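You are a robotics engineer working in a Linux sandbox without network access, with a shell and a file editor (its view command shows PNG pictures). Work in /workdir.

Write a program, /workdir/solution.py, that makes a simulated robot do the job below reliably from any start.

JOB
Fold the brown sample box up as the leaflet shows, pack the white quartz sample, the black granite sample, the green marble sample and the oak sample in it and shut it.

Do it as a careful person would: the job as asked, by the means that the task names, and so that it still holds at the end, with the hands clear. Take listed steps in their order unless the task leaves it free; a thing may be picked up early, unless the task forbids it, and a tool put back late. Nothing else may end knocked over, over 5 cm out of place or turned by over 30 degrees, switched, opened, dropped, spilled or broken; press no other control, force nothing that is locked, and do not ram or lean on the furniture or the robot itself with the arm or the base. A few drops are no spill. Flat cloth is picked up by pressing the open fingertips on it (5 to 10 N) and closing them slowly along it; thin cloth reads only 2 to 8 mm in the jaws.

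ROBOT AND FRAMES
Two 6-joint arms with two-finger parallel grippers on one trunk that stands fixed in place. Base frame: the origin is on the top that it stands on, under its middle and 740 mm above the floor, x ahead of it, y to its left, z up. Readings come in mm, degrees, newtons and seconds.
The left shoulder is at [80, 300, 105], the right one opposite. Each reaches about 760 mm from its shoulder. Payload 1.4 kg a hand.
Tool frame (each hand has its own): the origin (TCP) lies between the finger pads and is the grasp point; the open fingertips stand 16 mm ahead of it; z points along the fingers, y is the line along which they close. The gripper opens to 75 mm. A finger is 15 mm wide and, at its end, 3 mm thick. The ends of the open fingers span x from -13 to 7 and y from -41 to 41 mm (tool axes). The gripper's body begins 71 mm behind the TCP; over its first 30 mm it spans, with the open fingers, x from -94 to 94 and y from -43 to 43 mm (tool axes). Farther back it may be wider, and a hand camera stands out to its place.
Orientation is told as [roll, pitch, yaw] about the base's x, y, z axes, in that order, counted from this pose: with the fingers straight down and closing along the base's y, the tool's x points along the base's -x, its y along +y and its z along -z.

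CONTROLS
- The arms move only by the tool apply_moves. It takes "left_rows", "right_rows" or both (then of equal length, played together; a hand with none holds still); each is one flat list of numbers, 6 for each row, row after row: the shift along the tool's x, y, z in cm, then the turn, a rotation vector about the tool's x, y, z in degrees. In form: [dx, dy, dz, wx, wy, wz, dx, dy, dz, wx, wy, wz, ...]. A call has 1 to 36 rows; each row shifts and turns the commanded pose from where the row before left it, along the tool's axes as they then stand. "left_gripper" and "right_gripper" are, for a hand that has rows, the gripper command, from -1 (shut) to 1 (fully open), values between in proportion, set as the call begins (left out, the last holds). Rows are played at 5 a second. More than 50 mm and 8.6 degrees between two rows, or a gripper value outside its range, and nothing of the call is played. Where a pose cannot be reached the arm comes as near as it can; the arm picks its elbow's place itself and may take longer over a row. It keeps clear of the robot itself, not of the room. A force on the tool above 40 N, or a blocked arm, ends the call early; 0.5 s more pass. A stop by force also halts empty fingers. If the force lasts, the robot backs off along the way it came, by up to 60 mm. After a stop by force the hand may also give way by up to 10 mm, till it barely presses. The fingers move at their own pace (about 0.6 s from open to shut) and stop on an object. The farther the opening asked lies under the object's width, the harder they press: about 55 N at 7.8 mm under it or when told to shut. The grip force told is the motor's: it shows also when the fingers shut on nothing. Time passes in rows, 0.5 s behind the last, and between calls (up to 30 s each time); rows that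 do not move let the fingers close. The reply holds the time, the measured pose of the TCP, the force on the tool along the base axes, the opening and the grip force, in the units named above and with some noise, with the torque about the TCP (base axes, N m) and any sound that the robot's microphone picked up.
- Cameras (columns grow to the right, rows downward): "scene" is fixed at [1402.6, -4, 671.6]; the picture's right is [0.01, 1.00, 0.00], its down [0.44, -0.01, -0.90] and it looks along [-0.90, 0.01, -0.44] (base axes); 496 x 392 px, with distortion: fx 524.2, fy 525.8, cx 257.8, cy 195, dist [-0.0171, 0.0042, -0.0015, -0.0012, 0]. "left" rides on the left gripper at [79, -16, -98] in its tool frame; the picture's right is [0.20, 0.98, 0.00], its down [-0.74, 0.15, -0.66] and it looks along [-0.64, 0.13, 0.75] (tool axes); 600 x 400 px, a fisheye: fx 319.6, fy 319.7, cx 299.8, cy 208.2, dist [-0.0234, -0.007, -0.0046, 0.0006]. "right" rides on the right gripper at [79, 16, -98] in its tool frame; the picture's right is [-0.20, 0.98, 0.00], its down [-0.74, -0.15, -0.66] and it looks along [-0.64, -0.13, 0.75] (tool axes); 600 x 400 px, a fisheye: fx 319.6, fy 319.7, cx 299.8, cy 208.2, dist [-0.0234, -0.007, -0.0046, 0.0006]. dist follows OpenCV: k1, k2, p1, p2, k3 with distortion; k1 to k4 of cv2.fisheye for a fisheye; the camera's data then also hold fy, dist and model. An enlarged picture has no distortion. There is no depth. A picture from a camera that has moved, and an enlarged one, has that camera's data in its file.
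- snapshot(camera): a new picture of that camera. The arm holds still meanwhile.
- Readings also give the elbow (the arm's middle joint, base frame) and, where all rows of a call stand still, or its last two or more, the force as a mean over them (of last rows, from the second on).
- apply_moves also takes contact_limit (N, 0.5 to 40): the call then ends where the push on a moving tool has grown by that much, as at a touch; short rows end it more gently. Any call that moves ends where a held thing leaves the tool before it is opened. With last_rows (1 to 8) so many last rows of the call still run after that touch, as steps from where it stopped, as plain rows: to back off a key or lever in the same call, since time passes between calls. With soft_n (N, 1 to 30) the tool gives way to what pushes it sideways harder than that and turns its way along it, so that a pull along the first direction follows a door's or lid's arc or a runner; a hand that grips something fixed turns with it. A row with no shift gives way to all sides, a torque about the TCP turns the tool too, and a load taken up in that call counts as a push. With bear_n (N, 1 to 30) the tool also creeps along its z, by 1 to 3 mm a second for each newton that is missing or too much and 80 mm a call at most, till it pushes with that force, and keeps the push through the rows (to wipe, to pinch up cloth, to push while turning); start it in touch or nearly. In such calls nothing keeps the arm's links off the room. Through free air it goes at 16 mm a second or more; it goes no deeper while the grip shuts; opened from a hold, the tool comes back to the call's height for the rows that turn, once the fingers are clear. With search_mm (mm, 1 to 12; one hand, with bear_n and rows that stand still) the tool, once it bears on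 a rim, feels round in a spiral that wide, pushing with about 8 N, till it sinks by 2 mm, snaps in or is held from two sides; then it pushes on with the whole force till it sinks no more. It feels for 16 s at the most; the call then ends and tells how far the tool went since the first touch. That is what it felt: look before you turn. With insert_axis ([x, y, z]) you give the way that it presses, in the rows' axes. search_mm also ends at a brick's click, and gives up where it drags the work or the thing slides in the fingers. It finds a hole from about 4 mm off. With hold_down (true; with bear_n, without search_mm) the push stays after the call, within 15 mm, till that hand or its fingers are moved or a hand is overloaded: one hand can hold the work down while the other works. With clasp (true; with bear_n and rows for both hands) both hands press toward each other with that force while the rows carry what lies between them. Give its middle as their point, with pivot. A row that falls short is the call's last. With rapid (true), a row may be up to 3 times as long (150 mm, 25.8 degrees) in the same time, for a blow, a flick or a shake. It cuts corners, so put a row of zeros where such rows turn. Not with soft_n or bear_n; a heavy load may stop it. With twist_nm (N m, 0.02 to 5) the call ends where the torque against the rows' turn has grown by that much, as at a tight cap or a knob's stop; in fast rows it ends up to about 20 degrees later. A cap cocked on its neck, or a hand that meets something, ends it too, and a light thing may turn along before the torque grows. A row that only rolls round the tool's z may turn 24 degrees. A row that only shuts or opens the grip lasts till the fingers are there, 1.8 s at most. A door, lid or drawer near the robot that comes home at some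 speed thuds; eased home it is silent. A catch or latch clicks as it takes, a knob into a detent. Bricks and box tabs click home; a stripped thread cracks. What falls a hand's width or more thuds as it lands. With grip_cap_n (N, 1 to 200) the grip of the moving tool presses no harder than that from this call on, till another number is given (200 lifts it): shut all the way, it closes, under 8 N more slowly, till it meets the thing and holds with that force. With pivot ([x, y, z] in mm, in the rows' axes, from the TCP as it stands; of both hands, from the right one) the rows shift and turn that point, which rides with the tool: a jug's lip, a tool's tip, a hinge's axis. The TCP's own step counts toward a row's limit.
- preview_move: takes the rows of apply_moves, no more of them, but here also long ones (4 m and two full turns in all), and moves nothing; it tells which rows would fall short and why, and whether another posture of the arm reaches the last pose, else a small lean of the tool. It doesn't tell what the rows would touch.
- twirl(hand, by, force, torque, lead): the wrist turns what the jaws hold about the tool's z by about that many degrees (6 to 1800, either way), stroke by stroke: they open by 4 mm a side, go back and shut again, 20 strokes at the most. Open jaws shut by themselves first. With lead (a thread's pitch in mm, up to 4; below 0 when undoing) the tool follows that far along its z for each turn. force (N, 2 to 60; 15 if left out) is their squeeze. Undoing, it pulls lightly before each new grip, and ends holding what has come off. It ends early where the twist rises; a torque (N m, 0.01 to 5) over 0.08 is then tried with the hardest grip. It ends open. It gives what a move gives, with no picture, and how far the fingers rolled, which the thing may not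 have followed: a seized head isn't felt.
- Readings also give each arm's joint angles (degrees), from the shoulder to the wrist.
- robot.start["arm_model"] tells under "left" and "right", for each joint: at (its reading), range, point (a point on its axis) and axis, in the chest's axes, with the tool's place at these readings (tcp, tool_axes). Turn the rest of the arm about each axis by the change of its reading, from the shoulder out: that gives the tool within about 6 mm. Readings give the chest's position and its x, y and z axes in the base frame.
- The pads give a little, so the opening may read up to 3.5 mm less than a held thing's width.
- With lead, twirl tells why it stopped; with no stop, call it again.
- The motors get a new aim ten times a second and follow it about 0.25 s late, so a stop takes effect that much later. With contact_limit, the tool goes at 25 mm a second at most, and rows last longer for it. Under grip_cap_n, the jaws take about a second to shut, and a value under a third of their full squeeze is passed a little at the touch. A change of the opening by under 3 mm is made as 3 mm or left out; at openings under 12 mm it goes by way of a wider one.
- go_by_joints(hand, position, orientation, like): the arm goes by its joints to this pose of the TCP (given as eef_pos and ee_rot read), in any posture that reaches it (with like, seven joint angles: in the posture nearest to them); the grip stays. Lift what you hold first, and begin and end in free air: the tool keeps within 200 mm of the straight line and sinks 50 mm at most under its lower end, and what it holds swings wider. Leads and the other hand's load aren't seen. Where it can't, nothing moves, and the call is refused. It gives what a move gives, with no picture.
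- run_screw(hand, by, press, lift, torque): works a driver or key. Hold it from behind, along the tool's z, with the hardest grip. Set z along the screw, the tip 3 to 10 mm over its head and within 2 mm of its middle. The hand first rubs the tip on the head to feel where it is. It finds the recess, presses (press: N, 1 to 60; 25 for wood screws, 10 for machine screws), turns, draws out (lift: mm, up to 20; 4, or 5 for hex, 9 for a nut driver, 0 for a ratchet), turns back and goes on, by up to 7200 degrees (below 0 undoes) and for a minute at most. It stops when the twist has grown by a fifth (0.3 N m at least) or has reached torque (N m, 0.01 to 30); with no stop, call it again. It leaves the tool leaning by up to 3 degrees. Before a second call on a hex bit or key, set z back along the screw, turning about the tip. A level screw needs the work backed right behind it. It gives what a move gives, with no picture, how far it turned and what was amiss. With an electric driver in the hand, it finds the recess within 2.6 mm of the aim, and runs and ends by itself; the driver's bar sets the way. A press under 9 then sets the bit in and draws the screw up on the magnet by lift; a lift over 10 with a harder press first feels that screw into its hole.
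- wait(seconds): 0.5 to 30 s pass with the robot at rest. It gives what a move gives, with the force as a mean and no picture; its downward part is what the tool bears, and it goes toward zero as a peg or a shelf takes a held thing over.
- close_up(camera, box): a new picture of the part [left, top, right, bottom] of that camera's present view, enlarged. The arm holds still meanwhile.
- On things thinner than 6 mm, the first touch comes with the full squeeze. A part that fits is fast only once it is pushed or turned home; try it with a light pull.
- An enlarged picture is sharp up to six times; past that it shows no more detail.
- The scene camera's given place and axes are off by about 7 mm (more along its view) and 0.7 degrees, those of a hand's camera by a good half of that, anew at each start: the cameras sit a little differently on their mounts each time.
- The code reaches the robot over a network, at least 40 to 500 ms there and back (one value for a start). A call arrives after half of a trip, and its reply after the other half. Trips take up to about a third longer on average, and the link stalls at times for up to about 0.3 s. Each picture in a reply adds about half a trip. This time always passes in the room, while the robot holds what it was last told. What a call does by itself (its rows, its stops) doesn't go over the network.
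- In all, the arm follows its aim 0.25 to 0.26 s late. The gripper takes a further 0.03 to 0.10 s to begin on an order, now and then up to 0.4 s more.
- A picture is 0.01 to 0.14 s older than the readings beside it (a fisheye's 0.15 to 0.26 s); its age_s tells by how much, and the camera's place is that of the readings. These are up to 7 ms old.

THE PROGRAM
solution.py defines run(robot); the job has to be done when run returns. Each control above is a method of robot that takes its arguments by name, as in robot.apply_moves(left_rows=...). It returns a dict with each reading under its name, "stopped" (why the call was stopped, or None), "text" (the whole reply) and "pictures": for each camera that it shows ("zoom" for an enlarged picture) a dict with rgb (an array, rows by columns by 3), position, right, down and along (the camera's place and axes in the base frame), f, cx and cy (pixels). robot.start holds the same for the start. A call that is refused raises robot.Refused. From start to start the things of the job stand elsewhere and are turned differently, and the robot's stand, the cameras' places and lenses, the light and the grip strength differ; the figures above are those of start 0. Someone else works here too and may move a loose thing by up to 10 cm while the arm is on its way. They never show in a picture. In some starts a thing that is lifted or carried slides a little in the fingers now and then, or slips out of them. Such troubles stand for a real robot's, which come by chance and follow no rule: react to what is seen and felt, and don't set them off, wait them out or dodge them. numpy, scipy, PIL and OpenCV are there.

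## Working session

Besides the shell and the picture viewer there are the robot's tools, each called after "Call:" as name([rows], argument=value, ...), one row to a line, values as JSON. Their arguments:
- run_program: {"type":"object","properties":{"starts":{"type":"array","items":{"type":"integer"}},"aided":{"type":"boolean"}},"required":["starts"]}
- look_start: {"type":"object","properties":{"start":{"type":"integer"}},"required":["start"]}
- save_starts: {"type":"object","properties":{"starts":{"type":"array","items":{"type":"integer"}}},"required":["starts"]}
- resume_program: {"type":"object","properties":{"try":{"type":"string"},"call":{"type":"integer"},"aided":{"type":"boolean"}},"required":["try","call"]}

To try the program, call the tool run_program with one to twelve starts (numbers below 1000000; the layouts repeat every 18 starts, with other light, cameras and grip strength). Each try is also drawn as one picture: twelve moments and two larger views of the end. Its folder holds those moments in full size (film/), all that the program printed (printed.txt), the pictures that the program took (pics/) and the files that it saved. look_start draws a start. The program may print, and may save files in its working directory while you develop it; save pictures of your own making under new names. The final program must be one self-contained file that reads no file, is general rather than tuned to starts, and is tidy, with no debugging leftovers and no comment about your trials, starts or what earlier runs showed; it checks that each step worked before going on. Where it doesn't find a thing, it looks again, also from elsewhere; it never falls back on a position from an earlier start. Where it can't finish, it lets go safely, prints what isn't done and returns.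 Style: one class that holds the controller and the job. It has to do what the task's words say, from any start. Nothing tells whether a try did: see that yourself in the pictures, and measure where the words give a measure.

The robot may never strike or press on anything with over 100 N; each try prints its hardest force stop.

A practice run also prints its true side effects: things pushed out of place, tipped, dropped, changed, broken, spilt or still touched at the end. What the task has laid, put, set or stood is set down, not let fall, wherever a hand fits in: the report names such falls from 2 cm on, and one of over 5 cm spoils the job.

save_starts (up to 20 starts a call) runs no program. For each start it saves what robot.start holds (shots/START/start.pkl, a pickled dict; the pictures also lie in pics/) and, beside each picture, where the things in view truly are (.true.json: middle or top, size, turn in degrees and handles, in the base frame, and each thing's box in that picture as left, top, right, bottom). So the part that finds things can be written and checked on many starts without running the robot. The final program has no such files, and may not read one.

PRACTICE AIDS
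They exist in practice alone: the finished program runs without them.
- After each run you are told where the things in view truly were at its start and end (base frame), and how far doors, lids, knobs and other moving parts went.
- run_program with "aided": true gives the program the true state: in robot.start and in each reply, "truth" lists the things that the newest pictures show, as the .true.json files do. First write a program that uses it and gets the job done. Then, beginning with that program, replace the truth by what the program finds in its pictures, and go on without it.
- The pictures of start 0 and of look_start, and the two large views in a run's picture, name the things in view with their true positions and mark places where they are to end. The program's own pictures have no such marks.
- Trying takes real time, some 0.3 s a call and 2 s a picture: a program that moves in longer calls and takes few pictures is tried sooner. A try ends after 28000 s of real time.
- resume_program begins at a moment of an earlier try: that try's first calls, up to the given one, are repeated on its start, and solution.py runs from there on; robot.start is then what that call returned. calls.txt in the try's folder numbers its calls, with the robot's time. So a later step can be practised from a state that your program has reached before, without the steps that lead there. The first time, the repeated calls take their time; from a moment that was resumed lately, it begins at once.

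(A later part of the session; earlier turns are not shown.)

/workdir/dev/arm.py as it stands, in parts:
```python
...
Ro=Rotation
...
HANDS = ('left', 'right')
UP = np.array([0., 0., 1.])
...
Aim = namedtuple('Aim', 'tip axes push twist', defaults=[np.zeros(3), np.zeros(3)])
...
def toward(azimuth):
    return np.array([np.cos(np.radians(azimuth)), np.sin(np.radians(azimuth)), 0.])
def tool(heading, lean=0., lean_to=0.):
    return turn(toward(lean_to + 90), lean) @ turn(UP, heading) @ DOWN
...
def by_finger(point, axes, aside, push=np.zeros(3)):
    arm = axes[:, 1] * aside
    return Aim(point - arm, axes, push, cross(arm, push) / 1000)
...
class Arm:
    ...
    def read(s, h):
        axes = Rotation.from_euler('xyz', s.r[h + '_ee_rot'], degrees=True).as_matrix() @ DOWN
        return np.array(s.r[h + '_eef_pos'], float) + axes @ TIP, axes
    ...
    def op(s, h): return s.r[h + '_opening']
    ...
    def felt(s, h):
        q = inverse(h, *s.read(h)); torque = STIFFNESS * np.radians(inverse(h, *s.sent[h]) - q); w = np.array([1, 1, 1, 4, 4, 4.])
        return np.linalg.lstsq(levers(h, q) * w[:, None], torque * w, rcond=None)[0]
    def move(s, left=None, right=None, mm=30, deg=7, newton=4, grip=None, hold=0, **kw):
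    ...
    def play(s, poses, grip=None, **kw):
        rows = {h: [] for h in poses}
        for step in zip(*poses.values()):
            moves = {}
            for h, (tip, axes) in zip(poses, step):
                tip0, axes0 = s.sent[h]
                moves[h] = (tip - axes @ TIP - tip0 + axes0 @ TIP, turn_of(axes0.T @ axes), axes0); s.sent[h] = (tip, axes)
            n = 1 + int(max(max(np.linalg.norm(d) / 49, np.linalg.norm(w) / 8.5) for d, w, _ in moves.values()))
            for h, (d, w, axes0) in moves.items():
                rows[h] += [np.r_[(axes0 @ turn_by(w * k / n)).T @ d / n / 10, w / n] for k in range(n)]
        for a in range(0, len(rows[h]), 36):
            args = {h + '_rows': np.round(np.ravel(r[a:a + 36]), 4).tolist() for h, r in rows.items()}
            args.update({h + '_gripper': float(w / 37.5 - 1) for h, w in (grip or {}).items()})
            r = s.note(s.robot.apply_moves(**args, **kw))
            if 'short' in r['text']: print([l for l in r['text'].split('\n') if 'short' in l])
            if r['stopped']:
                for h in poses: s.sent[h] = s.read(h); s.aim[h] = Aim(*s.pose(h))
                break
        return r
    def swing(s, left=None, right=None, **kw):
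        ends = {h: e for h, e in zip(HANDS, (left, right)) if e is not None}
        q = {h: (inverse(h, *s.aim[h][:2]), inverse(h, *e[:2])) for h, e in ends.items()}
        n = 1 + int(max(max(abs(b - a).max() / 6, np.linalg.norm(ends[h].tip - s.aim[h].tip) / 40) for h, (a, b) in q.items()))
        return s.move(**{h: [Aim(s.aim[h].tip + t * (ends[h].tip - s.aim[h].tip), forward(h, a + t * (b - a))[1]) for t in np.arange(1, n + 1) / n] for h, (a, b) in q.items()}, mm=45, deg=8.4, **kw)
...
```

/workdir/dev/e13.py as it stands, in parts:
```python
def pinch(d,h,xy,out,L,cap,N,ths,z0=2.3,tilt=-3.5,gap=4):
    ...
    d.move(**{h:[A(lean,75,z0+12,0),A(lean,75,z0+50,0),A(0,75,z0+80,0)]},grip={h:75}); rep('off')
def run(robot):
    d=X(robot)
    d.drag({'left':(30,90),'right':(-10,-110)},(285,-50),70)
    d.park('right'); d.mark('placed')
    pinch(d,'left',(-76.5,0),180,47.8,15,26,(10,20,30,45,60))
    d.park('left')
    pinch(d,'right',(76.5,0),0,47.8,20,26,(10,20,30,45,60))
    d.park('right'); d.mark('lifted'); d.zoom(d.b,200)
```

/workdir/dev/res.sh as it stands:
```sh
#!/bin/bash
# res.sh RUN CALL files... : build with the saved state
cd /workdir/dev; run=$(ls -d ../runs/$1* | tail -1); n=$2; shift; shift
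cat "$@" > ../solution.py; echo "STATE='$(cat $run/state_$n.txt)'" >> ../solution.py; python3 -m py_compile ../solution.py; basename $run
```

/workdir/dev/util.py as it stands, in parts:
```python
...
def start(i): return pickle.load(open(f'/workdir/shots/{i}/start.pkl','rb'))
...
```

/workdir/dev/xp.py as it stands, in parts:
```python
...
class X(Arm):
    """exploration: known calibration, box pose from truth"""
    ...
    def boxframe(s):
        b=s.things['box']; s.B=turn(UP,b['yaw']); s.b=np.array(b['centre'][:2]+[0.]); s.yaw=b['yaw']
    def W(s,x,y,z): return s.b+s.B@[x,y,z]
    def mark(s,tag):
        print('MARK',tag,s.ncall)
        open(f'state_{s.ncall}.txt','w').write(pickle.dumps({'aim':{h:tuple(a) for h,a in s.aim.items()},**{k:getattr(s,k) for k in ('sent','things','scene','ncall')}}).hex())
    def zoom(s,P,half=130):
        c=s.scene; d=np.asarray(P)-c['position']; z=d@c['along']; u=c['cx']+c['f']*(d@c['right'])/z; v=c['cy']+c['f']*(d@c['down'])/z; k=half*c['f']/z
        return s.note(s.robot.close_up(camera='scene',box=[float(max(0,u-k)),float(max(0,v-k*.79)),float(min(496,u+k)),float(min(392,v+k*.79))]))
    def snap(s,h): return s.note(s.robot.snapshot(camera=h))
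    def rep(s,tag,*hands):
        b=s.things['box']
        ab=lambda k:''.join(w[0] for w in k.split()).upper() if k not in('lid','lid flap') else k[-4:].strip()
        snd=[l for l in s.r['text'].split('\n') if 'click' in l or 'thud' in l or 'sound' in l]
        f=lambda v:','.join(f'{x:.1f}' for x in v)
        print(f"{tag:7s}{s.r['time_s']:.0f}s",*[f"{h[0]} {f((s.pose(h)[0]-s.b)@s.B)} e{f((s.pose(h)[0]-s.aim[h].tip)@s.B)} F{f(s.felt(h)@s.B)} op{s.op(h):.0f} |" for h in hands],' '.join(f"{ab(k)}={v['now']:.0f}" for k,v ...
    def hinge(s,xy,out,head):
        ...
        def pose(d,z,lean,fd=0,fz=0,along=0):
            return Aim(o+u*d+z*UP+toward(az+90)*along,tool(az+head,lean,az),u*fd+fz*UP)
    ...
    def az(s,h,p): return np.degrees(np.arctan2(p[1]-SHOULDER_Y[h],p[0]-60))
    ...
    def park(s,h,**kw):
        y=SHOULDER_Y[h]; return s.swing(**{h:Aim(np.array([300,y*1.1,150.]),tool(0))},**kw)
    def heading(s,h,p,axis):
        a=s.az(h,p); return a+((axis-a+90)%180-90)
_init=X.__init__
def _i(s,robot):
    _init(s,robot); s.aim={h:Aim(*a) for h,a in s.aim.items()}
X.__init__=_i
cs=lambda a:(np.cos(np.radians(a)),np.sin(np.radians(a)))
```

Call:
run_program(starts=[6], aided=true)

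```text
start 6: the program crashed; ended at 13 s after 7 calls; force stops 0; side effects: none; picture: runs/024_start6/film.png
truly, at the start (base frame, mm): brown sample box middle [239.0, -90.0, 2.0], turned 73.0 degrees; white quartz sample middle [400.0, 159.0, 14.0], turned -176.0 degrees; brown sample box inside top [237.0, -89.0, 3.0], turned 73.0 degrees; black granite sample middle [308.0, 244.0, 14.0], turned -176.0 degrees; green marble sample middle [321.0, 148.0, 14.0], turned -168.0 degrees; oak sample middle [388.0, 254.0, 14.0], turned -175.0 degrees; blue sample tray middle [354.0, 201.0, 6.0], turned -172.0 degrees; brown sample box left front ear middle [307.0, -216.0, 2.0], turned to -0.0 degrees (shut 90.0, open 0.0); brown sample box inner wall middle [387.0, -135.0, 2.0], turned to -0.0 degrees (shut 90.0, open 0.0); brown sample box wall top middle [361.0, -127.0, 2.0], turned to -0.0 degrees (shut 90.0, open 0.0); brown sample box front wall middle [335.0, -119.0, 2.0], turned to -0.0 degrees (shut 90.0, open 0.0); brown sample box left side middle [209.0, -186.0, 2.0], turned to -0.0 degrees (shut 90.0, open 0.0); brown sample box right front ear middle [366.0, -24.0, 2.0], turned to -0.0 degrees (shut 90.0, open 0.0); brown sample box right side middle [268.0, 6.0, 2.0], turned to -0.0 degrees (shut 90.0, open 0.0); brown sample box left back ear middle [114.0, -157.0, 2.0], turned to 0.0 degrees (shut 90.0, open 0.0); brown sample box right back ear middle [172.0, 35.0, 2.0], turned to 0.0 degrees (shut 90.0, open 0.0)
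truly, at the end (base frame, mm): brown sample box middle [280.0, -58.0, 2.0], turned 74.0 degrees; white quartz sample middle [400.0, 159.0, 14.0], turned -176.0 degrees; brown sample box inside top [279.0, -58.0, 3.0], turned 74.0 degrees; black granite sample middle [308.0, 244.0, 14.0], turned -176.0 degrees; green marble sample middle [321.0, 148.0, 14.0], turned -168.0 degrees; oak sample middle [388.0, 254.0, 14.0], turned -175.0 degrees; brown sample box right back ear middle [212.0, 66.0, 2.0], turned to 0.1 degrees (shut 90.0, open 0.0); brown sample box back wall middle [183.0, -30.0, 2.0], turned to 0.0 degrees (shut 90.0, open 0.0); brown sample box right side middle [308.0, 39.0, 2.0], turned to 0.1 degrees (shut 90.0, open 0.0); brown sample box right lid wing middle [114.0, 84.0, 2.0], turned to 0.1 degrees (shut 90.0, open 0.0); brown sample box lid middle [92.0, -4.0, 2.0], turned to -0.0 degrees (shut 90.0, open 0.0); brown sample box left back ear middle [156.0, -127.0, 2.0], turned to 0.2 degrees (shut 90.0, open 0.0); brown sample box left side middle [252.0, -155.0, 2.0], turned to 0.1 degrees (shut 90.0, open 0.0); brown sample box left lid wing middle [64.0, -90.0, 2.0], turned to 0.0 degrees (shut 90.0, open 0.0); brown sample box front wall middle [377.0, -86.0, 2.0], turned to -0.0 degrees (shut 90.0, open 0.0); brown sample box right front ear middle [407.0, 10.0, 2.0], turned to 0.0 degrees (shut 90.0, open 0.0)
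truly, parts that move: brown sample box left front ear turns from 90 (shut) to 0 (open) degrees: -0 at the start, -0 to -0 on the way, 0 at the end; brown sample box inner wall turns from 90 (shut) to 0 (open) degrees: -0 at the start, -0 to -0 on the way, 0 at the end; brown sample box wall top turns from 90 (shut) to 0 (open) degrees: -0 at the start, -0 to 0.5 on the way, 0.5 at the end; brown sample box front wall turns from 90 (shut) to 0 (open) degrees: -0 at the start, -0 to -0 on the way, -0 at the end; brown sample box left side turns from 90 (shut) to 0 (open) degrees: -0 at the start, -0 to 0.1 on the way, 0.1 at the end; brown sample box right front ear turns from 90 (shut) to 0 (open) degrees: -0 at the start, -0 to -0 on the way, 0 at the end; brown sample box right side turns from 90 (shut) to 0 (open) degrees: -0 at the start, -0 to 0.1 on the way, 0.1 at the end; brown sample box left back ear turns from 90 (shut) to 0 (open) degrees: 0 at the start, 0 to 0.2 on the way, 0.2 at the end
drag   9s l 83.4,54.8,5.4 e-3.0,-1.2,3.4 F2.8,-1.9,-8.8 op0 | r 33.4,-140.3,2.2 e-2.6,1.3,0.2 F3.4,-2.3,-7.5 op0 |  | 279 -59 2 74 0
MARK placed 7
Traceback (most recent call last):
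  File "solution.py", line 223, in run
    pinch(d,'left',(-76.5,0),180,47.8,15,26,(10,20,30,45,60))
    ~~~~~^^^^^^^^^^^^^^^^^^^^^^^^^^^^^^^^^^^^^^^^^^^^^^^^^^^^
  File "solution.py", line 208, in pinch
    d.swing(**{h:A(tilt,75,50,0)},grip={h:75},grip_cap_n=cap)
    ~~~~~~~^^^^^^^^^^^^^^^^^^^^^^^^^^^^^^^^^^^^^^^^^^^^^^^^^^
  File "solution.py", line 145, in swing
    n = 1 + int(max(max(abs(b - a).max() / 6, np.linalg.norm(ends[h].tip - s.aim[h].tip) / 40) for h, (a, b) in q.items()))
                ~~~^^^^^^^^^^^^^^^^^^^^^^^^^^^^^^^^^^^^^^^^^^^^^^^^^^^^^^^^^^^^^^^^^^^^^^^^^^^^^^^^^^^^^^^^^^^^^^^^^^^^^^^
  File "solution.py", line 145, in <genexpr>
    n = 1 + int(max(max(abs(b - a).max() / 6, np.linalg.norm(ends[h].tip - s.aim[h].tip) / 40) for h, (a, b) in q.items()))
                            ~~^~~
TypeError: unsupported operand type(s) for -: 'NoneType' and 'float'
```

```bash
cd /workdir/dev; cat > mock.py <<'E'
# dry run of solution.py on a perfect robot (no physics): catches crashes and limits
import sys,pickle,json,copy,numpy as np,os,io,contextlib
from scipy.spatial.transform import Rotation as Ro
D=np.diag([-1.,1,-1])
class M:
    class Refused(Exception): pass
    def __init__(s,n,box):
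        s.start=pickle.load(open(f'/workdir/shots/{n}/start.pkl','rb')); s.r={k:v for k,v in s.start.items() if k!='pictures'}
        s.r['truth']=[{'name':'brown sample box','centre':[box[0],box[1],2],'yaw':box[2],'tilt':0}]; s.start['truth']=s.r['truth']; s.r['text']=''; s.r['stopped']=None
    def out(s): return copy.deepcopy(s.r)
    def go_by_joints(s,hand,position,orientation): s.r[hand+'_eef_pos']=position; s.r[hand+'_ee_rot']=orientation; return s.out()
    def apply_moves(s,**k):
        for h in('left','right'):
            if h+'_gripper' in k: s.r[h+'_opening']=(k[h+'_gripper']+1)*37.5; assert h+'_rows' in k
            if h+'_rows' in k:
                p=np.array(s.r[h+'_eef_pos'],float); R=Ro.from_euler('xyz',s.r[h+'_ee_rot'],degrees=True).as_matrix()@D
                for w in np.reshape(k[h+'_rows'],(-1,6)): p=p+R@w[:3]*10; R=R@Ro.from_rotvec(np.radians(w[3:])).as_matrix()
                s.r[h+'_eef_pos']=list(p); s.r[h+'_ee_rot']=list(Ro.from_matrix(R@D).as_euler('xyz',degrees=True))
        return s.out()
    def close_up(s,**k): return s.out()
    snapshot=wait=close_up
os.makedirs('/tmp/mock',exist_ok=True); os.chdir('/tmp/mock')
g={}; exec(compile(open('/workdir/solution.py').read(),'solution.py','exec'),g)
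m=M(int(sys.argv[1]),[float(v) for v in sys.argv[2:5]])
if g.get('STATE'):
    st=pickle.loads(bytes.fromhex(g['STATE'])); b=st['things']['box']; m.r['truth'][0].update(centre=b['centre'],yaw=b['yaw'])
    for h,(p,R) in st['sent'].items(): m.go_by_joints(h,list(p-R@g['TIP']),list(Ro.from_matrix(R@D).as_euler('xyz',degrees=True)))
    m.start=m.out()
f=io.StringIO()
try:
    with contextlib.redirect_stdout(f): g['run'](m)
finally:
    L=f.getvalue().split('\n'); last=''; n=0
    for l in L:
        if l.startswith('LIMIT'):
            if last is not None: print('after',last[:12],l)
            last=None
        elif not l.startswith('  '): last=l
    print('mock end:',L[-2][:60] if len(L)>1 else '')
E
python3 - <<'E'
s=open('e13.py').read()
i=s.index('def run')
open('p1.py','w').write(s[:i])
open('e13.py','w').write('''def run(robot):
    d=X(robot)
    d.park('left')
    pinch(d,'right',(-76.5,0),180,47.8,15,26,(10,20,30,45))
    pinch(d,'right',(76.5,0),0,47.8,20,26,(10,20,30,45,60))
    d.park('right'); d.mark('lifted'); d.zoom(d.b,200)
''')
E
./res.sh 024 7 arm.py xp.py p1.py e13.py; python3 mock.py 6 280 -58 74 2>&1 | tail -5; cat ../runs/024_start6/calls.txt | cut -c1-100
```

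```text
024_start6
after th45   0s  | LIMIT right [ 43.9  25.4  88.6  90.5 -15.9  64.6]
mock end: MARK lifted 32
1 0.8 s go_by_joints
2 1.8 s go_by_joints
3 4.8 s apply_moves
4 6.6 s apply_moves
5 8.9 s apply_moves
6 10.4 s apply_moves
7 12.5 s apply_moves
```

Call:
resume_program(try="runs/024_start6", call=7, aided=true)

```text
start 6: the program ran to its end; ended at 54 s after 26 calls; force stops 1, the hardest at 40 N; side effects: none; picture: runs/025_start6/film.png
truly, at the start (base frame, mm): brown sample box middle [239.0, -90.0, 2.0], turned 73.0 degrees; white quartz sample middle [400.0, 159.0, 14.0], turned -176.0 degrees; brown sample box inside top [237.0, -89.0, 3.0], turned 73.0 degrees; black granite sample middle [308.0, 244.0, 14.0], turned -176.0 degrees; green marble sample middle [321.0, 148.0, 14.0], turned -168.0 degrees; oak sample middle [388.0, 254.0, 14.0], turned -175.0 degrees; blue sample tray middle [354.0, 201.0, 6.0], turned -172.0 degrees; brown sample box left front ear middle [307.0, -216.0, 2.0], turned to -0.0 degrees (shut 90.0, open 0.0); brown sample box inner wall middle [387.0, -135.0, 2.0], turned to -0.0 degrees (shut 90.0, open 0.0); brown sample box wall top middle [361.0, -127.0, 2.0], turned to -0.0 degrees (shut 90.0, open 0.0); brown sample box front wall middle [335.0, -119.0, 2.0], turned to -0.0 degrees (shut 90.0, open 0.0); brown sample box left side middle [209.0, -186.0, 2.0], turned to -0.0 degrees (shut 90.0, open 0.0); brown sample box right front ear middle [366.0, -24.0, 2.0], turned to -0.0 degrees (shut 90.0, open 0.0); brown sample box right side middle [268.0, 6.0, 2.0], turned to -0.0 degrees (shut 90.0, open 0.0); brown sample box left back ear middle [114.0, -157.0, 2.0], turned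 to 0.0 degrees (shut 90.0, open 0.0); brown sample box right back ear middle [172.0, 35.0, 2.0], turned to 0.0 degrees (shut 90.0, open 0.0)
truly, at the end (base frame, mm): brown sample box middle [276.0, -66.0, 2.0], turned 74.0 degrees; white quartz sample middle [400.0, 159.0, 14.0], turned -176.0 degrees; brown sample box inside top [275.0, -65.0, 3.0], turned 74.0 degrees; black granite sample middle [308.0, 244.0, 14.0], turned -176.0 degrees; green marble sample middle [321.0, 148.0, 14.0], turned -168.0 degrees; oak sample middle [388.0, 254.0, 14.0], turned -175.0 degrees; blue sample tray middle [354.0, 201.0, 6.0], turned -172.0 degrees; brown sample box left front ear middle [347.0, -190.0, 2.0], turned to 0.1 degrees (shut 90.0, open 0.0); brown sample box left side middle [249.0, -162.0, 2.0], turned to 0.1 degrees (shut 90.0, open 0.0); brown sample box left back ear middle [152.0, -135.0, 2.0], turned to 0.3 degrees (shut 90.0, open 0.0); brown sample box front wall middle [373.0, -93.0, 2.0], turned to 0.2 degrees (shut 90.0, open 0.0); brown sample box wall top middle [400.0, -101.0, 2.0], turned to 0.4 degrees (shut 90.0, open 0.0); brown sample box inner wall middle [426.0, -108.0, 2.0], turned to 0.0 degrees (shut 90.0, open 0.0); red t-shirt middle [78.0, 531.0, 34.0], its own corners (two of the hem, then the upper outer ends) [[115.0, 537.0, 1.0], [67.0, 503.0, 1.0], [34.0, 442.0, 1.0], [83.0, 598.0, 1.0]], the middle of its top edge [51.0, 509.0, 60.0], 17% lying open; brown sample box right back ear middle [208.0, 59.0, 2.0], turned to 0.8 degrees (shut 90.0, open 0.0); brown sample box right side middle [304.0, 31.0, 2.0], turned to 0.4 degrees (shut 90.0, open 0.0)
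truly, parts that move: brown sample box left front ear turns from 90 (shut) to 0 (open) degrees: -0 at the start, -0 to 0.1 on the way, 0.1 at the end; brown sample box inner wall turns from 90 (shut) to 0 (open) degrees: -0 at the start, -0 to -0 on the way, 0 at the end; brown sample box wall top turns from 90 (shut) to 0 (open) degrees: -0 at the start, -0 to 0.5 on the way, 0.4 at the end; brown sample box front wall turns from 90 (shut) to 0 (open) degrees: -0 at the start, -0 to 0.3 on the way, 0.2 at the end; brown sample box left side turns from 90 (shut) to 0 (open) degrees: -0 at the start, -0 to 0.1 on the way, 0.1 at the end; brown sample box right front ear turns from 90 (shut) to 0 (open) degrees: -0 at the start, -0 to 0.4 on the way, 0.4 at the end; brown sample box right side turns from 90 (shut) to 0 (open) degrees: -0 at the start, -0.2 to 0.4 on the way, 0.4 at the end; brown sample box left back ear turns from 90 (shut) to 0 (open) degrees: 0 at the start, 0 to 0.3 on the way, 0.3 at the end
press  21s  | 280 -58 2 74 0
      in -14.3 -3.1 out 60.7 -4.2 op 75.0 g 0 Fz 23
STOPPED stopped in row 2 (right hand): the force on the tool passed its limit at 40 N (the readings are from after the stop); the commanded pose is now the measured one
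pinch  22s  | 280 -56 2 74 0
      in -21.4 3.4 out 48.6 -0.8 op 70.1 g 0 Fz 3
th10   24s  | 280 -56 2 74 0
      in -18.8 -3.4 out 50.7 5.7 op 70.1 g 0 Fz 26
th20   25s  | 280 -56 2 74 0
      in -20.5 -2.1 out 47.3 14.7 op 69.8 g 0 Fz 26
th30   27s  | 280 -56 2 74 0
      in -21.4 -2.1 out 45.5 23.3 op 71.6 g 0 Fz 26
th45   29s  | 280 -56 2 74 0
      in -22.6 -3.0 out 38.0 34.0 op 71.0 g 0 Fz 28
LIMIT right [ 43.9  25.4  88.6  90.5 -15.9  64.6]
off    33s  | 280 -57 2 74 0
      in -18.4 74.8 out 56.5 77.8 op 75.0 g 0 Fz 1
press  38s  | 280 -57 2 74 0
      in -29.4 -0.1 out 44.5 -5.1 op 74.1 g 0 Fz 28
pinch  40s  | 280 -57 2 74 0
      in -4.5 -4.4 out 44.2 -5.1 op 48.7 g 0 Fz 27
th10   41s  | 280 -57 2 74 0
      in 1.1 -3.9 out 24.5 -1.0 op 23.6 g 0 Fz 25
th20   42s  | 280 -57 2 74 0
      in -0.2 -4.4 out -0.2 -4.4 op 0.0 g 0 Fz 25
th30   44s  | 280 -57 2 74 0
      in -1.8 -3.7 out -1.8 -3.7 op 0.0 g 0 Fz 23
th45   45s  | 280 -57 2 74 0
      in -3.3 -3.6 out -3.3 -3.6 op 0.0 g 0 Fz 19
th60   47s  | 279 -61 2 74 0
      in -9.0 -2.7 out -9.0 -2.7 op 0.0 g 0 Fz 18
off    51s  | 276 -66 2 74 0
      in -29.5 72.4 out 45.5 69.7 op 75.0 g 0 Fz -4
MARK lifted 32
```

```bash
cd /workdir/dev; python3 - <<'E'
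s=open('xp.py').read()
s=s.replace("_init=X.__init__","""    def land(s,deep=5,**aims):
        up=lambda a,z:Aim(a.tip+z*UP,a.axes)
        s.move(**{h:up(a,8) for h,a in aims.items()})
        s.move(**{h:up(a,-deep) for h,a in aims.items()},mm=5)
        return {h:s.pose(h)[0]-a.tip for h,a in aims.items()}
_init=X.__init__""")
open('xp.py','w').write(s)
E
cat > p1.py <<'E'
def pinch(d,h,xy,out,L,cap,N,ths,z0=2.3,tilt=-3,gap=5):
    d.boxframe(); o=d.W(*xy,0); az=d.yaw+out; u=toward(az); head=d.heading(h,o,az+90)
    sg=np.sign(tool(head)[:,1]@u); D=75-L-gap; e=np.zeros(3)
    def A(lean,w,z,f): return by_finger(o+e-u*D+z*UP,tool(head,lean,az+180),-sg*w/2,-f*UP)
    def rep(t):
        p,R=d.pose(h); y=R[:,1]*sg*d.op(h)/2; a,b=p-y-o,p+y-o
        d.rep(t,end=''); print(' in %.1f %.1f out %.1f %.1f op %.1f g %.0f F'%(a@u,a[2],b@u,b[2],d.op(h),d.r[h+'_finger_force']),np.array(d.r[h+'_wrist_force'])@d.B)
    d.swing(**{h:A(tilt,75,50,0)},grip={h:75},grip_cap_n=cap)
    e=d.land(**{h:A(tilt,75,z0,0)})[h]; rep('land')
    d.move(**{h:[A(tilt,75,z0,3),A(tilt,75,z0,N)]},newton=6); rep('press')
    d.move(**{h:A(tilt,D+L,z0,N)},grip={h:0},hold=4); rep('pinch')
    for th in ths:
        c,s=cs(th); x,z=D+L*c,L*s
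        d.move(**{h:A(np.degrees(np.arctan2(z,x)),np.hypot(x,z),z0,N)},deg=3); rep(f'th{th}')
    d.zoom(o,100)
    lean=np.degrees(np.arctan2(z,x))
    d.move(**{h:A(lean,np.hypot(x,z),z0+3,0)},newton=8)
    d.move(**{h:[A(lean,75,z0+12,0),A(lean/2,75,z0+50,0),A(0,75,z0+80,0)]},grip={h:75}); rep('off')
def two(d,h,g,xy,out,L,F,ths,ln=5,far=120):
    d.boxframe(); o=d.W(*xy,0); az=d.yaw+out; u=toward(az); head=d.heading(h,o,az+90)
    sg=np.sign(tool(head)[:,1]@u); e=np.zeros(3)
    def A(r,z,lean,fd=0,fz=0): return by_finger(o+e+u*r+z*UP,tool(head,lean,az),sg*37.5,fd*u+fz*UP)
    P=o-u*far+2*UP; a=d.az(g,P); G=Aim(P,tool(a,25,a+180))
    def rep(t):
        p,R=d.pose(h); b=p+R[:,1]*sg*d.op(h)/2-o
        d.rep(t,end=''); print(' pad %.1f %.1f op %.1f F'%(b@u,b[2],d.op(h)),d.felt(h)@d.B,np.array(d.r[h+'_wrist_force'])@d.B,'hold',d.pose(g)[0]-P)
    d.swing(**{h:A(L+5,50,ln),g:Aim(P+50*UP,G.axes)},grip={h:75,g:0},grip_cap_n=200)
    E=d.land(**{h:A(L+5,0,ln),g:G}); rep('land'); e=E[h]*UP; P=P+E[g]
    d.move(**{h:[A(L+5,0,ln,0,-4),A(L+5,0,ln,0,-4),A(L-2,0,ln,-7,-4)],g:[Aim(P,G.axes,-4*UP),Aim(P,G.axes,-20*UP),Aim(P,G.axes,-20*UP)]},newton=4); rep('edge')
    p,R=d.pose(h); e=e+u*((p+R[:,1]*sg*37.5-o)@u-L+2)
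    d.move(**{h:A(L-2,0,ln,-F,-4),g:Aim(P,G.axes,-20*UP+u*F/3)},newton=3); rep('load')
    for th in ths:
        c,s=cs(th); T=min(5.3,th/3.8)
        d.move(**{h:A((L-2)*c,L*s,ln-th/3,-F*c-T*s,-F*s+T*c)},mm=4); rep(f'th{th}')
    d.zoom(o,100)
    c,s=cs(th-15)
    d.move(**{h:[A(L*c,L*s,ln-th/3,-2,0),A(L+12,L*s,0),A(L+12,80,0)],g:[Aim(P,G.axes,-20*UP),Aim(P,G.axes),Aim(P+60*UP,G.axes)]}); rep('off')
E
python3 - <<'E'
s=open('/workdir/dev/xp.py').read()
s=s.replace("def rep(s,tag,*hands):","def rep(s,tag,*hands,end='\\n'):").replace("b['tilt'],*snd)","b['tilt'],*snd,end=end)")
s=s.replace("s.aim={h:Aim(*a) for","s.aim={h:Aim(*a) for")
open('/workdir/dev/xp.py','w').write(s)
E
cat > e13.py <<'E'
def run(robot):
    d=X(robot)
    two(d,'left','right',(76.5,0),0,47.8,17,(6,12,20,30,42))
    d.park('left')
    pinch(d,'right',(-76.5,0),180,47.8,14,22,(10,20,30,42))
    d.park('right'); d.mark('lifted'); d.zoom(d.b,200)
E
./res.sh 024 7 arm.py xp.py p1.py e13.py; python3 mock.py 6 280 -58 74 2>&1 | tail -5
```

```text
024_start6
mock end: MARK lifted 33
```

Call:
resume_program(try="runs/024_start6", call=7, aided=true)

```text
start 6: the program ran to its end; ended at 55 s after 27 calls; force stops 1, the hardest at 40 N; side effects: none; picture: runs/026_start6/film.png
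truly, at the start (base frame, mm): brown sample box middle [239.0, -90.0, 2.0], turned 73.0 degrees; white quartz sample middle [400.0, 159.0, 14.0], turned -176.0 degrees; brown sample box inside top [237.0, -89.0, 3.0], turned 73.0 degrees; black granite sample middle [308.0, 244.0, 14.0], turned -176.0 degrees; green marble sample middle [321.0, 148.0, 14.0], turned -168.0 degrees; oak sample middle [388.0, 254.0, 14.0], turned -175.0 degrees; blue sample tray middle [354.0, 201.0, 6.0], turned -172.0 degrees; brown sample box left front ear middle [307.0, -216.0, 2.0], turned to -0.0 degrees (shut 90.0, open 0.0); brown sample box inner wall middle [387.0, -135.0, 2.0], turned to -0.0 degrees (shut 90.0, open 0.0); brown sample box wall top middle [361.0, -127.0, 2.0], turned to -0.0 degrees (shut 90.0, open 0.0); brown sample box front wall middle [335.0, -119.0, 2.0], turned to -0.0 degrees (shut 90.0, open 0.0); brown sample box left side middle [209.0, -186.0, 2.0], turned to -0.0 degrees (shut 90.0, open 0.0); brown sample box right front ear middle [366.0, -24.0, 2.0], turned to -0.0 degrees (shut 90.0, open 0.0); brown sample box right side middle [268.0, 6.0, 2.0], turned to -0.0 degrees (shut 90.0, open 0.0); brown sample box left back ear middle [114.0, -157.0, 2.0], turned to 0.0 degrees (shut 90.0, open 0.0); brown sample box right back ear middle [172.0, 35.0, 2.0], turned to 0.0 degrees (shut 90.0, open 0.0)
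truly, at the end (base frame, mm): brown sample box middle [269.0, -107.0, 2.0], turned 68.0 degrees; white quartz sample middle [400.0, 159.0, 14.0], turned -176.0 degrees; brown sample box inside top [268.0, -106.0, 3.0], turned 68.0 degrees; black granite sample middle [308.0, 244.0, 14.0], turned -176.0 degrees; green marble sample middle [321.0, 148.0, 14.0], turned -168.0 degrees; oak sample middle [388.0, 254.0, 14.0], turned -175.0 degrees; blue sample tray middle [354.0, 201.0, 6.0], turned -172.0 degrees; brown sample box left front ear middle [326.0, -239.0, 2.0], turned to 0.4 degrees (shut 90.0, open 0.0); brown sample box left side middle [231.0, -200.0, 2.0], turned to 0.8 degrees (shut 90.0, open 0.0); brown sample box front wall middle [363.0, -145.0, 2.0], turned to 0.1 degrees (shut 90.0, open 0.0); brown sample box wall top middle [388.0, -155.0, 2.0], turned to 0.2 degrees (shut 90.0, open 0.0); brown sample box inner wall middle [413.0, -165.0, 2.0], turned to -0.0 degrees (shut 90.0, open 0.0); brown sample box left back ear middle [139.0, -162.0, 2.0], turned to 0.4 degrees (shut 90.0, open 0.0); red t-shirt middle [78.0, 531.0, 34.0], its own corners (two of the hem, then the upper outer ends) [[115.0, 537.0, 1.0], [67.0, 503.0, 1.0], [34.0, 442.0, 1.0], [83.0, 598.0, 1.0]], the middle of its top edge [51.0, 509.0, 60.0], 17% lying open; brown sample box back wall middle [176.0, -69.0, 2.0], turned to -0.0 degrees (shut 90.0, open 0.0); brown sample box right front ear middle [402.0, -52.0, 2.0], turned to 0.0 degrees (shut 90.0, open 0.0)
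truly, parts that move: brown sample box left front ear turns from 90 (shut) to 0 (open) degrees: -0 at the start, -0 to 0.4 on the way, 0.4 at the end; brown sample box inner wall turns from 90 (shut) to 0 (open) degrees: -0 at the start, -0 to -0 on the way, -0 at the end; brown sample box wall top turns from 90 (shut) to 0 (open) degrees: -0 at the start, -0 to 0.5 on the way, 0.2 at the end; brown sample box front wall turns from 90 (shut) to 0 (open) degrees: -0 at the start, -0 to 0.4 on the way, 0.1 at the end; brown sample box left side turns from 90 (shut) to 0 (open) degrees: -0 at the start, -0 to 0.8 on the way, 0.8 at the end; brown sample box right front ear turns from 90 (shut) to 0 (open) degrees: -0 at the start, -0 to 0.1 on the way, 0 at the end; brown sample box right side turns from 90 (shut) to 0 (open) degrees: -0 at the start, -0 to 1.1 on the way, 0 at the end; brown sample box left back ear turns from 90 (shut) to 0 (open) degrees: 0 at the start, 0 to 0.5 on the way, 0.4 at the end
land   18s  | 280 -58 2 74 0 pad 52.0 -1.2 op 75.0 F [-0.3  0.1 -1.7] [-0.2 -1.4  3.3] hold [-0.1 -0.3  6.1]
edge   20s  | 280 -58 2 74 0 pad 42.4 -1.3 op 75.0 F [-7.1 -0.2 -4. ] [8.6 1.9 4.3] hold [-4.8 -1.4 -2.9]
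load   21s  | 279 -61 2 74 0 pad 35.3 -0.9 op 75.0 F [-16.9  -0.5  -4. ] [15.9 -1.4  6. ] hold [-3.7 -0.9 -1. ]
STOPPED stopped in row 1 (right hand): the force on the tool passed its limit at 40 N (the readings are from after the stop); the commanded pose is now the measured one
th6    22s  | 276 -69 2 73 0 pad 45.4 -0.8 op 75.0 F [0. 0. 0.] [0.2 0.6 0.1] hold [-1.  -4.2  0.7]
th12   24s  | 271 -104 2 68 0 pad -5.3 4.9 op 73.8 F [-8.9  0.4  1.5] [17.   9.2 -6. ] hold [ -5.9 -20.6   0.4]
th20   25s  | 271 -105 2 68 0 pad -5.8 6.9 op 73.5 F [-9.3  0.1  1.5] [14.4 -2.2 -4.4] hold [ -6.6 -23.8  -0. ]
th30   26s  | 270 -110 2 68 0 pad -3.4 11.2 op 73.5 F [-10.6  -0.   -1.1] [18.5  4.7 -5. ] hold [ -8.2 -29.1  -0. ]
['left hand out of reach, approached as far as the arm can: row 2 (row 2: the arm would meet the other arm; short by 4.0 mm and 2.0 degrees)']
th42   27s  | 269 -111 2 68 0 pad -18.9 3.9 op 74.1 F [-7.9  1.   0.7] [12.6  1.6 -6.5] hold [ -9.3 -30.8  -0.2]
off    30s  | 269 -107 2 68 0 pad 55.5 73.5 op 75.0 F [1.8 0.5 0.9] [ 0.5  1.6 -3. ] hold [17.   4.9 91.9]
land   40s  | 269 -107 2 68 0 in -40.9 27.3 out 33.3 16.6 op 75.0 g 0 F [-1.  -0.5  0.9]
press  41s  | 269 -107 2 68 0 in -19.6 18.9 out 55.3 22.3 op 75.0 g 0 F [-1.3  1.5 -0.7]
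pinch  43s  | 269 -107 2 68 0 in -10.3 17.7 out 40.8 20.3 op 51.1 g 0 F [ 0.2 -2.5 -0.5]
th10   45s  | 269 -107 2 68 0 in -20.0 25.6 out 9.8 29.6 op 30.1 g 0 F [ 2.2 -2.7  1.4]
th20   46s  | 269 -107 2 68 0 in -25.8 30.0 out -17.9 31.6 op 8.1 g 0 F [ 0.6 -2.7  0.2]
th30   47s  | 269 -107 2 68 0 in -38.7 31.7 out -38.7 31.7 op 0.0 g 0 F [-3.1  1.  -2.3]
th42   49s  | 269 -107 2 68 0 in -60.4 28.0 out -60.4 28.0 op 0.0 g 0 F [-1.6  1.4 -0.3]
off    52s  | 269 -107 2 68 0 in -50.3 135.5 out 24.4 128.9 op 75.0 g 0 F [1.5 0.2 0.3]
MARK lifted 33
```

```bash
cd /workdir/dev; python3 - <<'E'
s=open('arm.py').read()
s=s.replace("for h in poses: s.sent[h] = s.read(h)","for h in HANDS: s.sent[h] = s.read(h)")
open('arm.py','w').write(s)
s=open('p1.py').read()
s=s.replace("'hold',d.pose(g)[0]-P)","'hold',(d.pose(g)[0]-P)@d.B,np.array(d.r[g+'_wrist_force'])@d.B)").replace("-20*UP","-15*UP")
open('p1.py','w').write(s)
E
sed -i 's/47.8,17,/47.8,13,/; s/47.8,14,22/47.8,12,20/' e13.py
./res.sh 024 7 arm.py xp.py p1.py e13.py
```

```text
024_start6
```

Call:
resume_program(try="runs/024_start6", call=7, aided=true)

```text
start 6: the program ran to its end; ended at 52 s after 27 calls; force stops 0; side effects: none; picture: runs/027_start6/film.png
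truly, at the start (base frame, mm): brown sample box middle [239.0, -90.0, 2.0], turned 73.0 degrees; white quartz sample middle [400.0, 159.0, 14.0], turned -176.0 degrees; brown sample box inside top [237.0, -89.0, 3.0], turned 73.0 degrees; black granite sample middle [308.0, 244.0, 14.0], turned -176.0 degrees; green marble sample middle [321.0, 148.0, 14.0], turned -168.0 degrees; oak sample middle [388.0, 254.0, 14.0], turned -175.0 degrees; blue sample tray middle [354.0, 201.0, 6.0], turned -172.0 degrees; brown sample box left front ear middle [307.0, -216.0, 2.0], turned to -0.0 degrees (shut 90.0, open 0.0); brown sample box inner wall middle [387.0, -135.0, 2.0], turned to -0.0 degrees (shut 90.0, open 0.0); brown sample box wall top middle [361.0, -127.0, 2.0], turned to -0.0 degrees (shut 90.0, open 0.0); brown sample box front wall middle [335.0, -119.0, 2.0], turned to -0.0 degrees (shut 90.0, open 0.0); brown sample box left side middle [209.0, -186.0, 2.0], turned to -0.0 degrees (shut 90.0, open 0.0); brown sample box right front ear middle [366.0, -24.0, 2.0], turned to -0.0 degrees (shut 90.0, open 0.0); brown sample box right side middle [268.0, 6.0, 2.0], turned to -0.0 degrees (shut 90.0, open 0.0); brown sample box left back ear middle [114.0, -157.0, 2.0], turned to 0.0 degrees (shut 90.0, open 0.0); brown sample box right back ear middle [172.0, 35.0, 2.0], turned to 0.0 degrees (shut 90.0, open 0.0)
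truly, at the end (base frame, mm): brown sample box middle [279.0, -72.0, 2.0], turned 73.0 degrees; white quartz sample middle [400.0, 159.0, 14.0], turned -176.0 degrees; brown sample box inside top [277.0, -71.0, 3.0], turned 73.0 degrees; black granite sample middle [308.0, 244.0, 14.0], turned -176.0 degrees; green marble sample middle [321.0, 148.0, 14.0], turned -168.0 degrees; oak sample middle [388.0, 254.0, 14.0], turned -175.0 degrees; brown sample box left front ear middle [348.0, -198.0, 6.0], turned to 0.1 degrees (shut 90.0, open 0.0); blue sample tray middle [354.0, 201.0, 6.0], turned -172.0 degrees; brown sample box left side middle [250.0, -168.0, 6.0], turned to 10.1 degrees (shut 90.0, open 0.0); brown sample box left back ear middle [154.0, -138.0, 6.0], turned to 0.3 degrees (shut 90.0, open 0.0); brown sample box front wall middle [375.0, -102.0, 2.0], turned to 0.1 degrees (shut 90.0, open 0.0); brown sample box wall top middle [402.0, -110.0, 2.0], turned to 0.4 degrees (shut 90.0, open 0.0); brown sample box inner wall middle [427.0, -118.0, 2.0], turned to 0.0 degrees (shut 90.0, open 0.0); red t-shirt middle [78.0, 531.0, 34.0], its own corners (two of the hem, then the upper outer ends) [[115.0, 537.0, 1.0], [67.0, 503.0, 1.0], [34.0, 442.0, 1.0], [83.0, 598.0, 1.0]], the middle of its top edge [51.0, 509.0, 60.0], 17% lying open; brown sample box right back ear middle [213.0, 53.0, 6.0], turned to 0.1 degrees (shut 90.0, open 0.0); brown sample box back wall middle [183.0, -42.0, 2.0], turned to 0.0 degrees (shut 90.0, open 0.0)
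truly, parts that move: brown sample box left front ear turns from 90 (shut) to 0 (open) degrees: -0 at the start, -0 to 0.1 on the way, 0.1 at the end; brown sample box inner wall turns from 90 (shut) to 0 (open) degrees: -0 at the start, -0 to -0 on the way, 0 at the end; brown sample box wall top turns from 90 (shut) to 0 (open) degrees: -0 at the start, -0 to 0.5 on the way, 0.4 at the end; brown sample box front wall turns from 90 (shut) to 0 (open) degrees: -0 at the start, -0 to 0.3 on the way, 0.1 at the end; brown sample box left side turns from 90 (shut) to 0 (open) degrees: -0 at the start, -0 to 24.2 on the way, 10.1 at the end; brown sample box right front ear turns from 90 (shut) to 0 (open) degrees: -0 at the start, -0 to -0 on the way, -0 at the end; brown sample box right side turns from 90 (shut) to 0 (open) degrees: -0 at the start, -0 to 32.1 on the way, 10.7 at the end; brown sample box left back ear turns from 90 (shut) to 0 (open) degrees: 0 at the start, 0 to 0.3 on the way, 0.3 at the end
land   18s  | 280 -58 2 74 0 pad 52.0 -1.2 op 75.0 F [-0.3  0.1 -1.7] [-0.2 -1.4  3.3] hold [-0.3 -0.   6.1] [-1.7  0.  11.2]
edge   20s  | 280 -58 2 74 0 pad 42.6 -0.9 op 75.0 F [-7.2 -0.2 -4.1] [ 4.2 -4.3  4.7] hold [-2.   3.  -1.5] [-0.5  0.2 14.1]
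load   21s  | 280 -58 2 74 0 pad 40.1 -1.1 op 75.0 F [-13.5  -0.4  -4.1] [15.8  7.7  4.1] hold [ 0.5  2.5 -0.8] [-6.7 -0.8 14.6]
th6    22s RS=4 | 278 -64 2 73 0 pad 34.6 3.3 op 75.0 F [-11.8  -0.1   0.6] [11.5  2.9 -1.3] hold [-3.   2.8 -0.9] [-4.9  0.8 14.3]
th12   22s RS=8 | 278 -64 2 73 0 pad 33.8 6.2 op 75.0 F [-11.8  -0.3   1.4] [13.9  3.1 -2.2] hold [-3.3  2.8 -1. ] [-5.5  0.1 16. ]
th20   24s RS=16 | 278 -65 2 73 0 pad 32.0 12.6 op 75.0 F [-12.4  -0.3   1.4] [17.1  6.5 -1.8] hold [-3.6  2.8 -1. ] [-5.2  0.2 16.1]
th30   25s RS=23 | 278 -65 2 73 0 pad 30.0 17.9 op 75.0 F [-12.8  -0.2  -0.2] [13.8  2.5  0.5] hold [-3.8  2.8 -1.1] [-6.  -0.4 16.2]
th42   26s RS=32 | 278 -65 2 73 0 pad 26.2 24.6 op 75.0 F [-12.6  -0.3  -2.7] [14.4  3.5  1.9] hold [-3.9  2.9 -1.1] [-5.7  0.3 16.4]
off    29s RS=11 | 278 -65 2 73 0 pad 59.4 75.7 op 75.0 F [ 0.  -0.   1.2] [ 1.1  5.1 -3.6] hold [ 0.3 -0.7 58.2] [-0.1 -2.  -2.1]
land   36s RS=11 | 278 -65 2 73 0 in -22.4 3.3 out 52.5 -0.6 op 75.0 g 0 F [ 0.3 -0.4  5.3]
press  37s RS=11 | 278 -65 2 73 0 in -18.9 0.4 out 55.5 -1.7 op 74.4 g 0 F [ 0.6  2.1 17.5]
pinch  39s RS=11 | 278 -67 2 73 0 in -18.1 0.4 out 52.5 -1.7 op 70.7 g 8 F [-0.2  1.4 19.2]
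th10   40s LS=14 RS=11 | 278 -67 2 73 0 in -19.5 0.1 out 49.7 8.9 op 69.8 g 12 F [-3.9  0.9 17.5]
th20   42s LS=24 RS=11 | 278 -67 2 73 0 in -18.4 -0.4 out 46.8 16.2 op 67.3 g 8 F [-2.   0.3 16.3]
th30   44s LS=10 RS=11 | 279 -67 2 73 0 in -14.2 -0.5 out 33.3 17.5 op 50.8 g 0 F [ 1.2 -2.1 13.5]
th42   45s LS=10 RS=11 | 279 -70 2 73 0 in -11.5 -0.9 out 14.6 12.8 op 29.4 g 0 F [-5.   1.8 12.8]
off    49s LS=10 RS=11 | 279 -72 2 73 0 in -23.1 82.6 out 51.9 82.8 op 75.0 g 0 F [ 5.1 -2.2  1.1]
MARK lifted 33
```

```bash
cd /workdir/dev; cat > p2.py <<'E'
def hold(d,g,xy,lean_az=None,lean=25,head=None):
    P=d.W(*xy,2); a=d.az(g,P); la=a+180 if lean_az is None else lean_az
    return Aim(P,tool(a if head is None else d.heading(g,P,head),lean,la))
up=lambda a,z:Aim(a.tip+z*UP,a.axes)
def side(d,h,g,sx,end=112,F=13,ln=6,w=40,L=47.8):
    d.boxframe(); o=d.W(sx*76.5,0,0); az=d.yaw+90-90*sx; u=toward(az); head=d.heading(h,o,az+90)
    sg=np.sign(tool(head)[:,1]@u); e=np.zeros(3)
    def A(r,z,lean,fd=0,fz=0): return by_finger(o+e+u*r+z*UP,tool(head,lean,az),sg*w/2,fd*u+fz*UP)
    G=hold(d,g,(-sx*25,0),az+180,25,az+90); P=G.tip
    def pad(): p,R=d.pose(h); b=p+R[:,1]*sg*d.op(h)/2-o; return b@u,b[2]
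    def rep(t):
        d.rep(t,end=''); print(' pad %.1f %.1f op %.1f F'%(*pad(),d.op(h)),d.felt(h)@d.B,'hold',(d.pose(g)[0]-P)@d.B)
    d.swing(**{h:A(L+6,70,ln),g:up(G,70)},grip={h:w,g:0})
    E=d.land(**{h:A(L+6,0,ln),g:G}); rep('land'); e=E[h]*UP; P=P+E[g]
    d.move(**{h:[A(L+6,0,ln,0,-3),A(L+6,0,ln,0,-3),A(L-2,0,ln,-7,-3)],g:[Aim(P,G.axes,-4*UP),Aim(P,G.axes,-15*UP),Aim(P,G.axes,-15*UP+3*u)]},newton=4); rep('edge')
    d.move(**{h:A(L-4,0,ln,-F,-3),g:Aim(P,G.axes,-15*UP+u*7)},newton=3); rep('load')
    for th,f in ((10,F),(25,F),(45,F-2),(60,7),(75,3)):
        c,s=cs(th); T=min(5.3,th/3.8)
        d.move(**{h:A((L-4)*c+1.5*s,min((L-2)*s,38),ln-th/10,-f*c-T*s,-f*s+T*c),g:Aim(P,G.axes,-15*UP+u*(f*c+T*s)/2)},mm=4); rep(f'th{th}')
    z=36; r=z/np.tan(np.radians(end))+1.6-2; k=r
    for i in range(3):
        d.move(**{h:A(k,z,0,-6,-2)},mm=5); rep('over'); err=pad()[0]-r
        if err<1: break
        k-=err
    d.move(**{h:[A(12,z,0),A(12,90,0),A(40,90,0)],g:[Aim(P,G.axes,-15*UP),Aim(P,G.axes),Aim(P+80*UP,G.axes)]},mm=15); rep('off')
def ear(d,h,sx,sy,end=105,r=40,z=25,T=2):
    o=d.W(sx*76.5,sy*73.2,z); az=d.yaw+90*sy
    def A(th,r,f=0,dz=0):
        c,s=cs(th); u=d.B@[-sx*s,sy*c,0]; n=d.B@[-sx*c,-sy*s,0]; p=o+u*r-n*7+dz*UP
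        return Aim(p,tool(d.heading(h,o,d.yaw),10,az),n*f)
    def rep(t):
        b=(d.pose(h)[0]-o)@d.B; d.rep(t,end=''); print(' tip',b,'%.0f'%np.degrees(np.arctan2(-sx*b[0],sy*b[1])),d.felt(h)@d.B)
    d.swing(**{h:A(-25,r,0,55)},grip={h:0}); d.move(**{h:A(-25,r)})
    d.move(**{h:[A(th,r,T*min(1,max(th,0)/20)) for th in range(0,61,15)]},mm=8); rep('ear60')
    d.move(**{h:[A(th,r,T) for th in (75,90,end)]},mm=8); rep('earend')
    d.move(**{h:[A(70,r),A(70,r,0,55)]},mm=15); rep('off')
E
cat > e14.py <<'E'
def run(robot):
    d=X(robot)
    side(d,'left','right',1); d.zoom(d.b,200)
    side(d,'right','left',-1); d.mark('sides'); d.zoom(d.b,200)
E
./res.sh 024 7 arm.py xp.py p2.py e14.py; python3 mock.py 6 280 -58 74 2>&1 | tail -5
```

```text
024_start6
mock end: MARK sides 32
```

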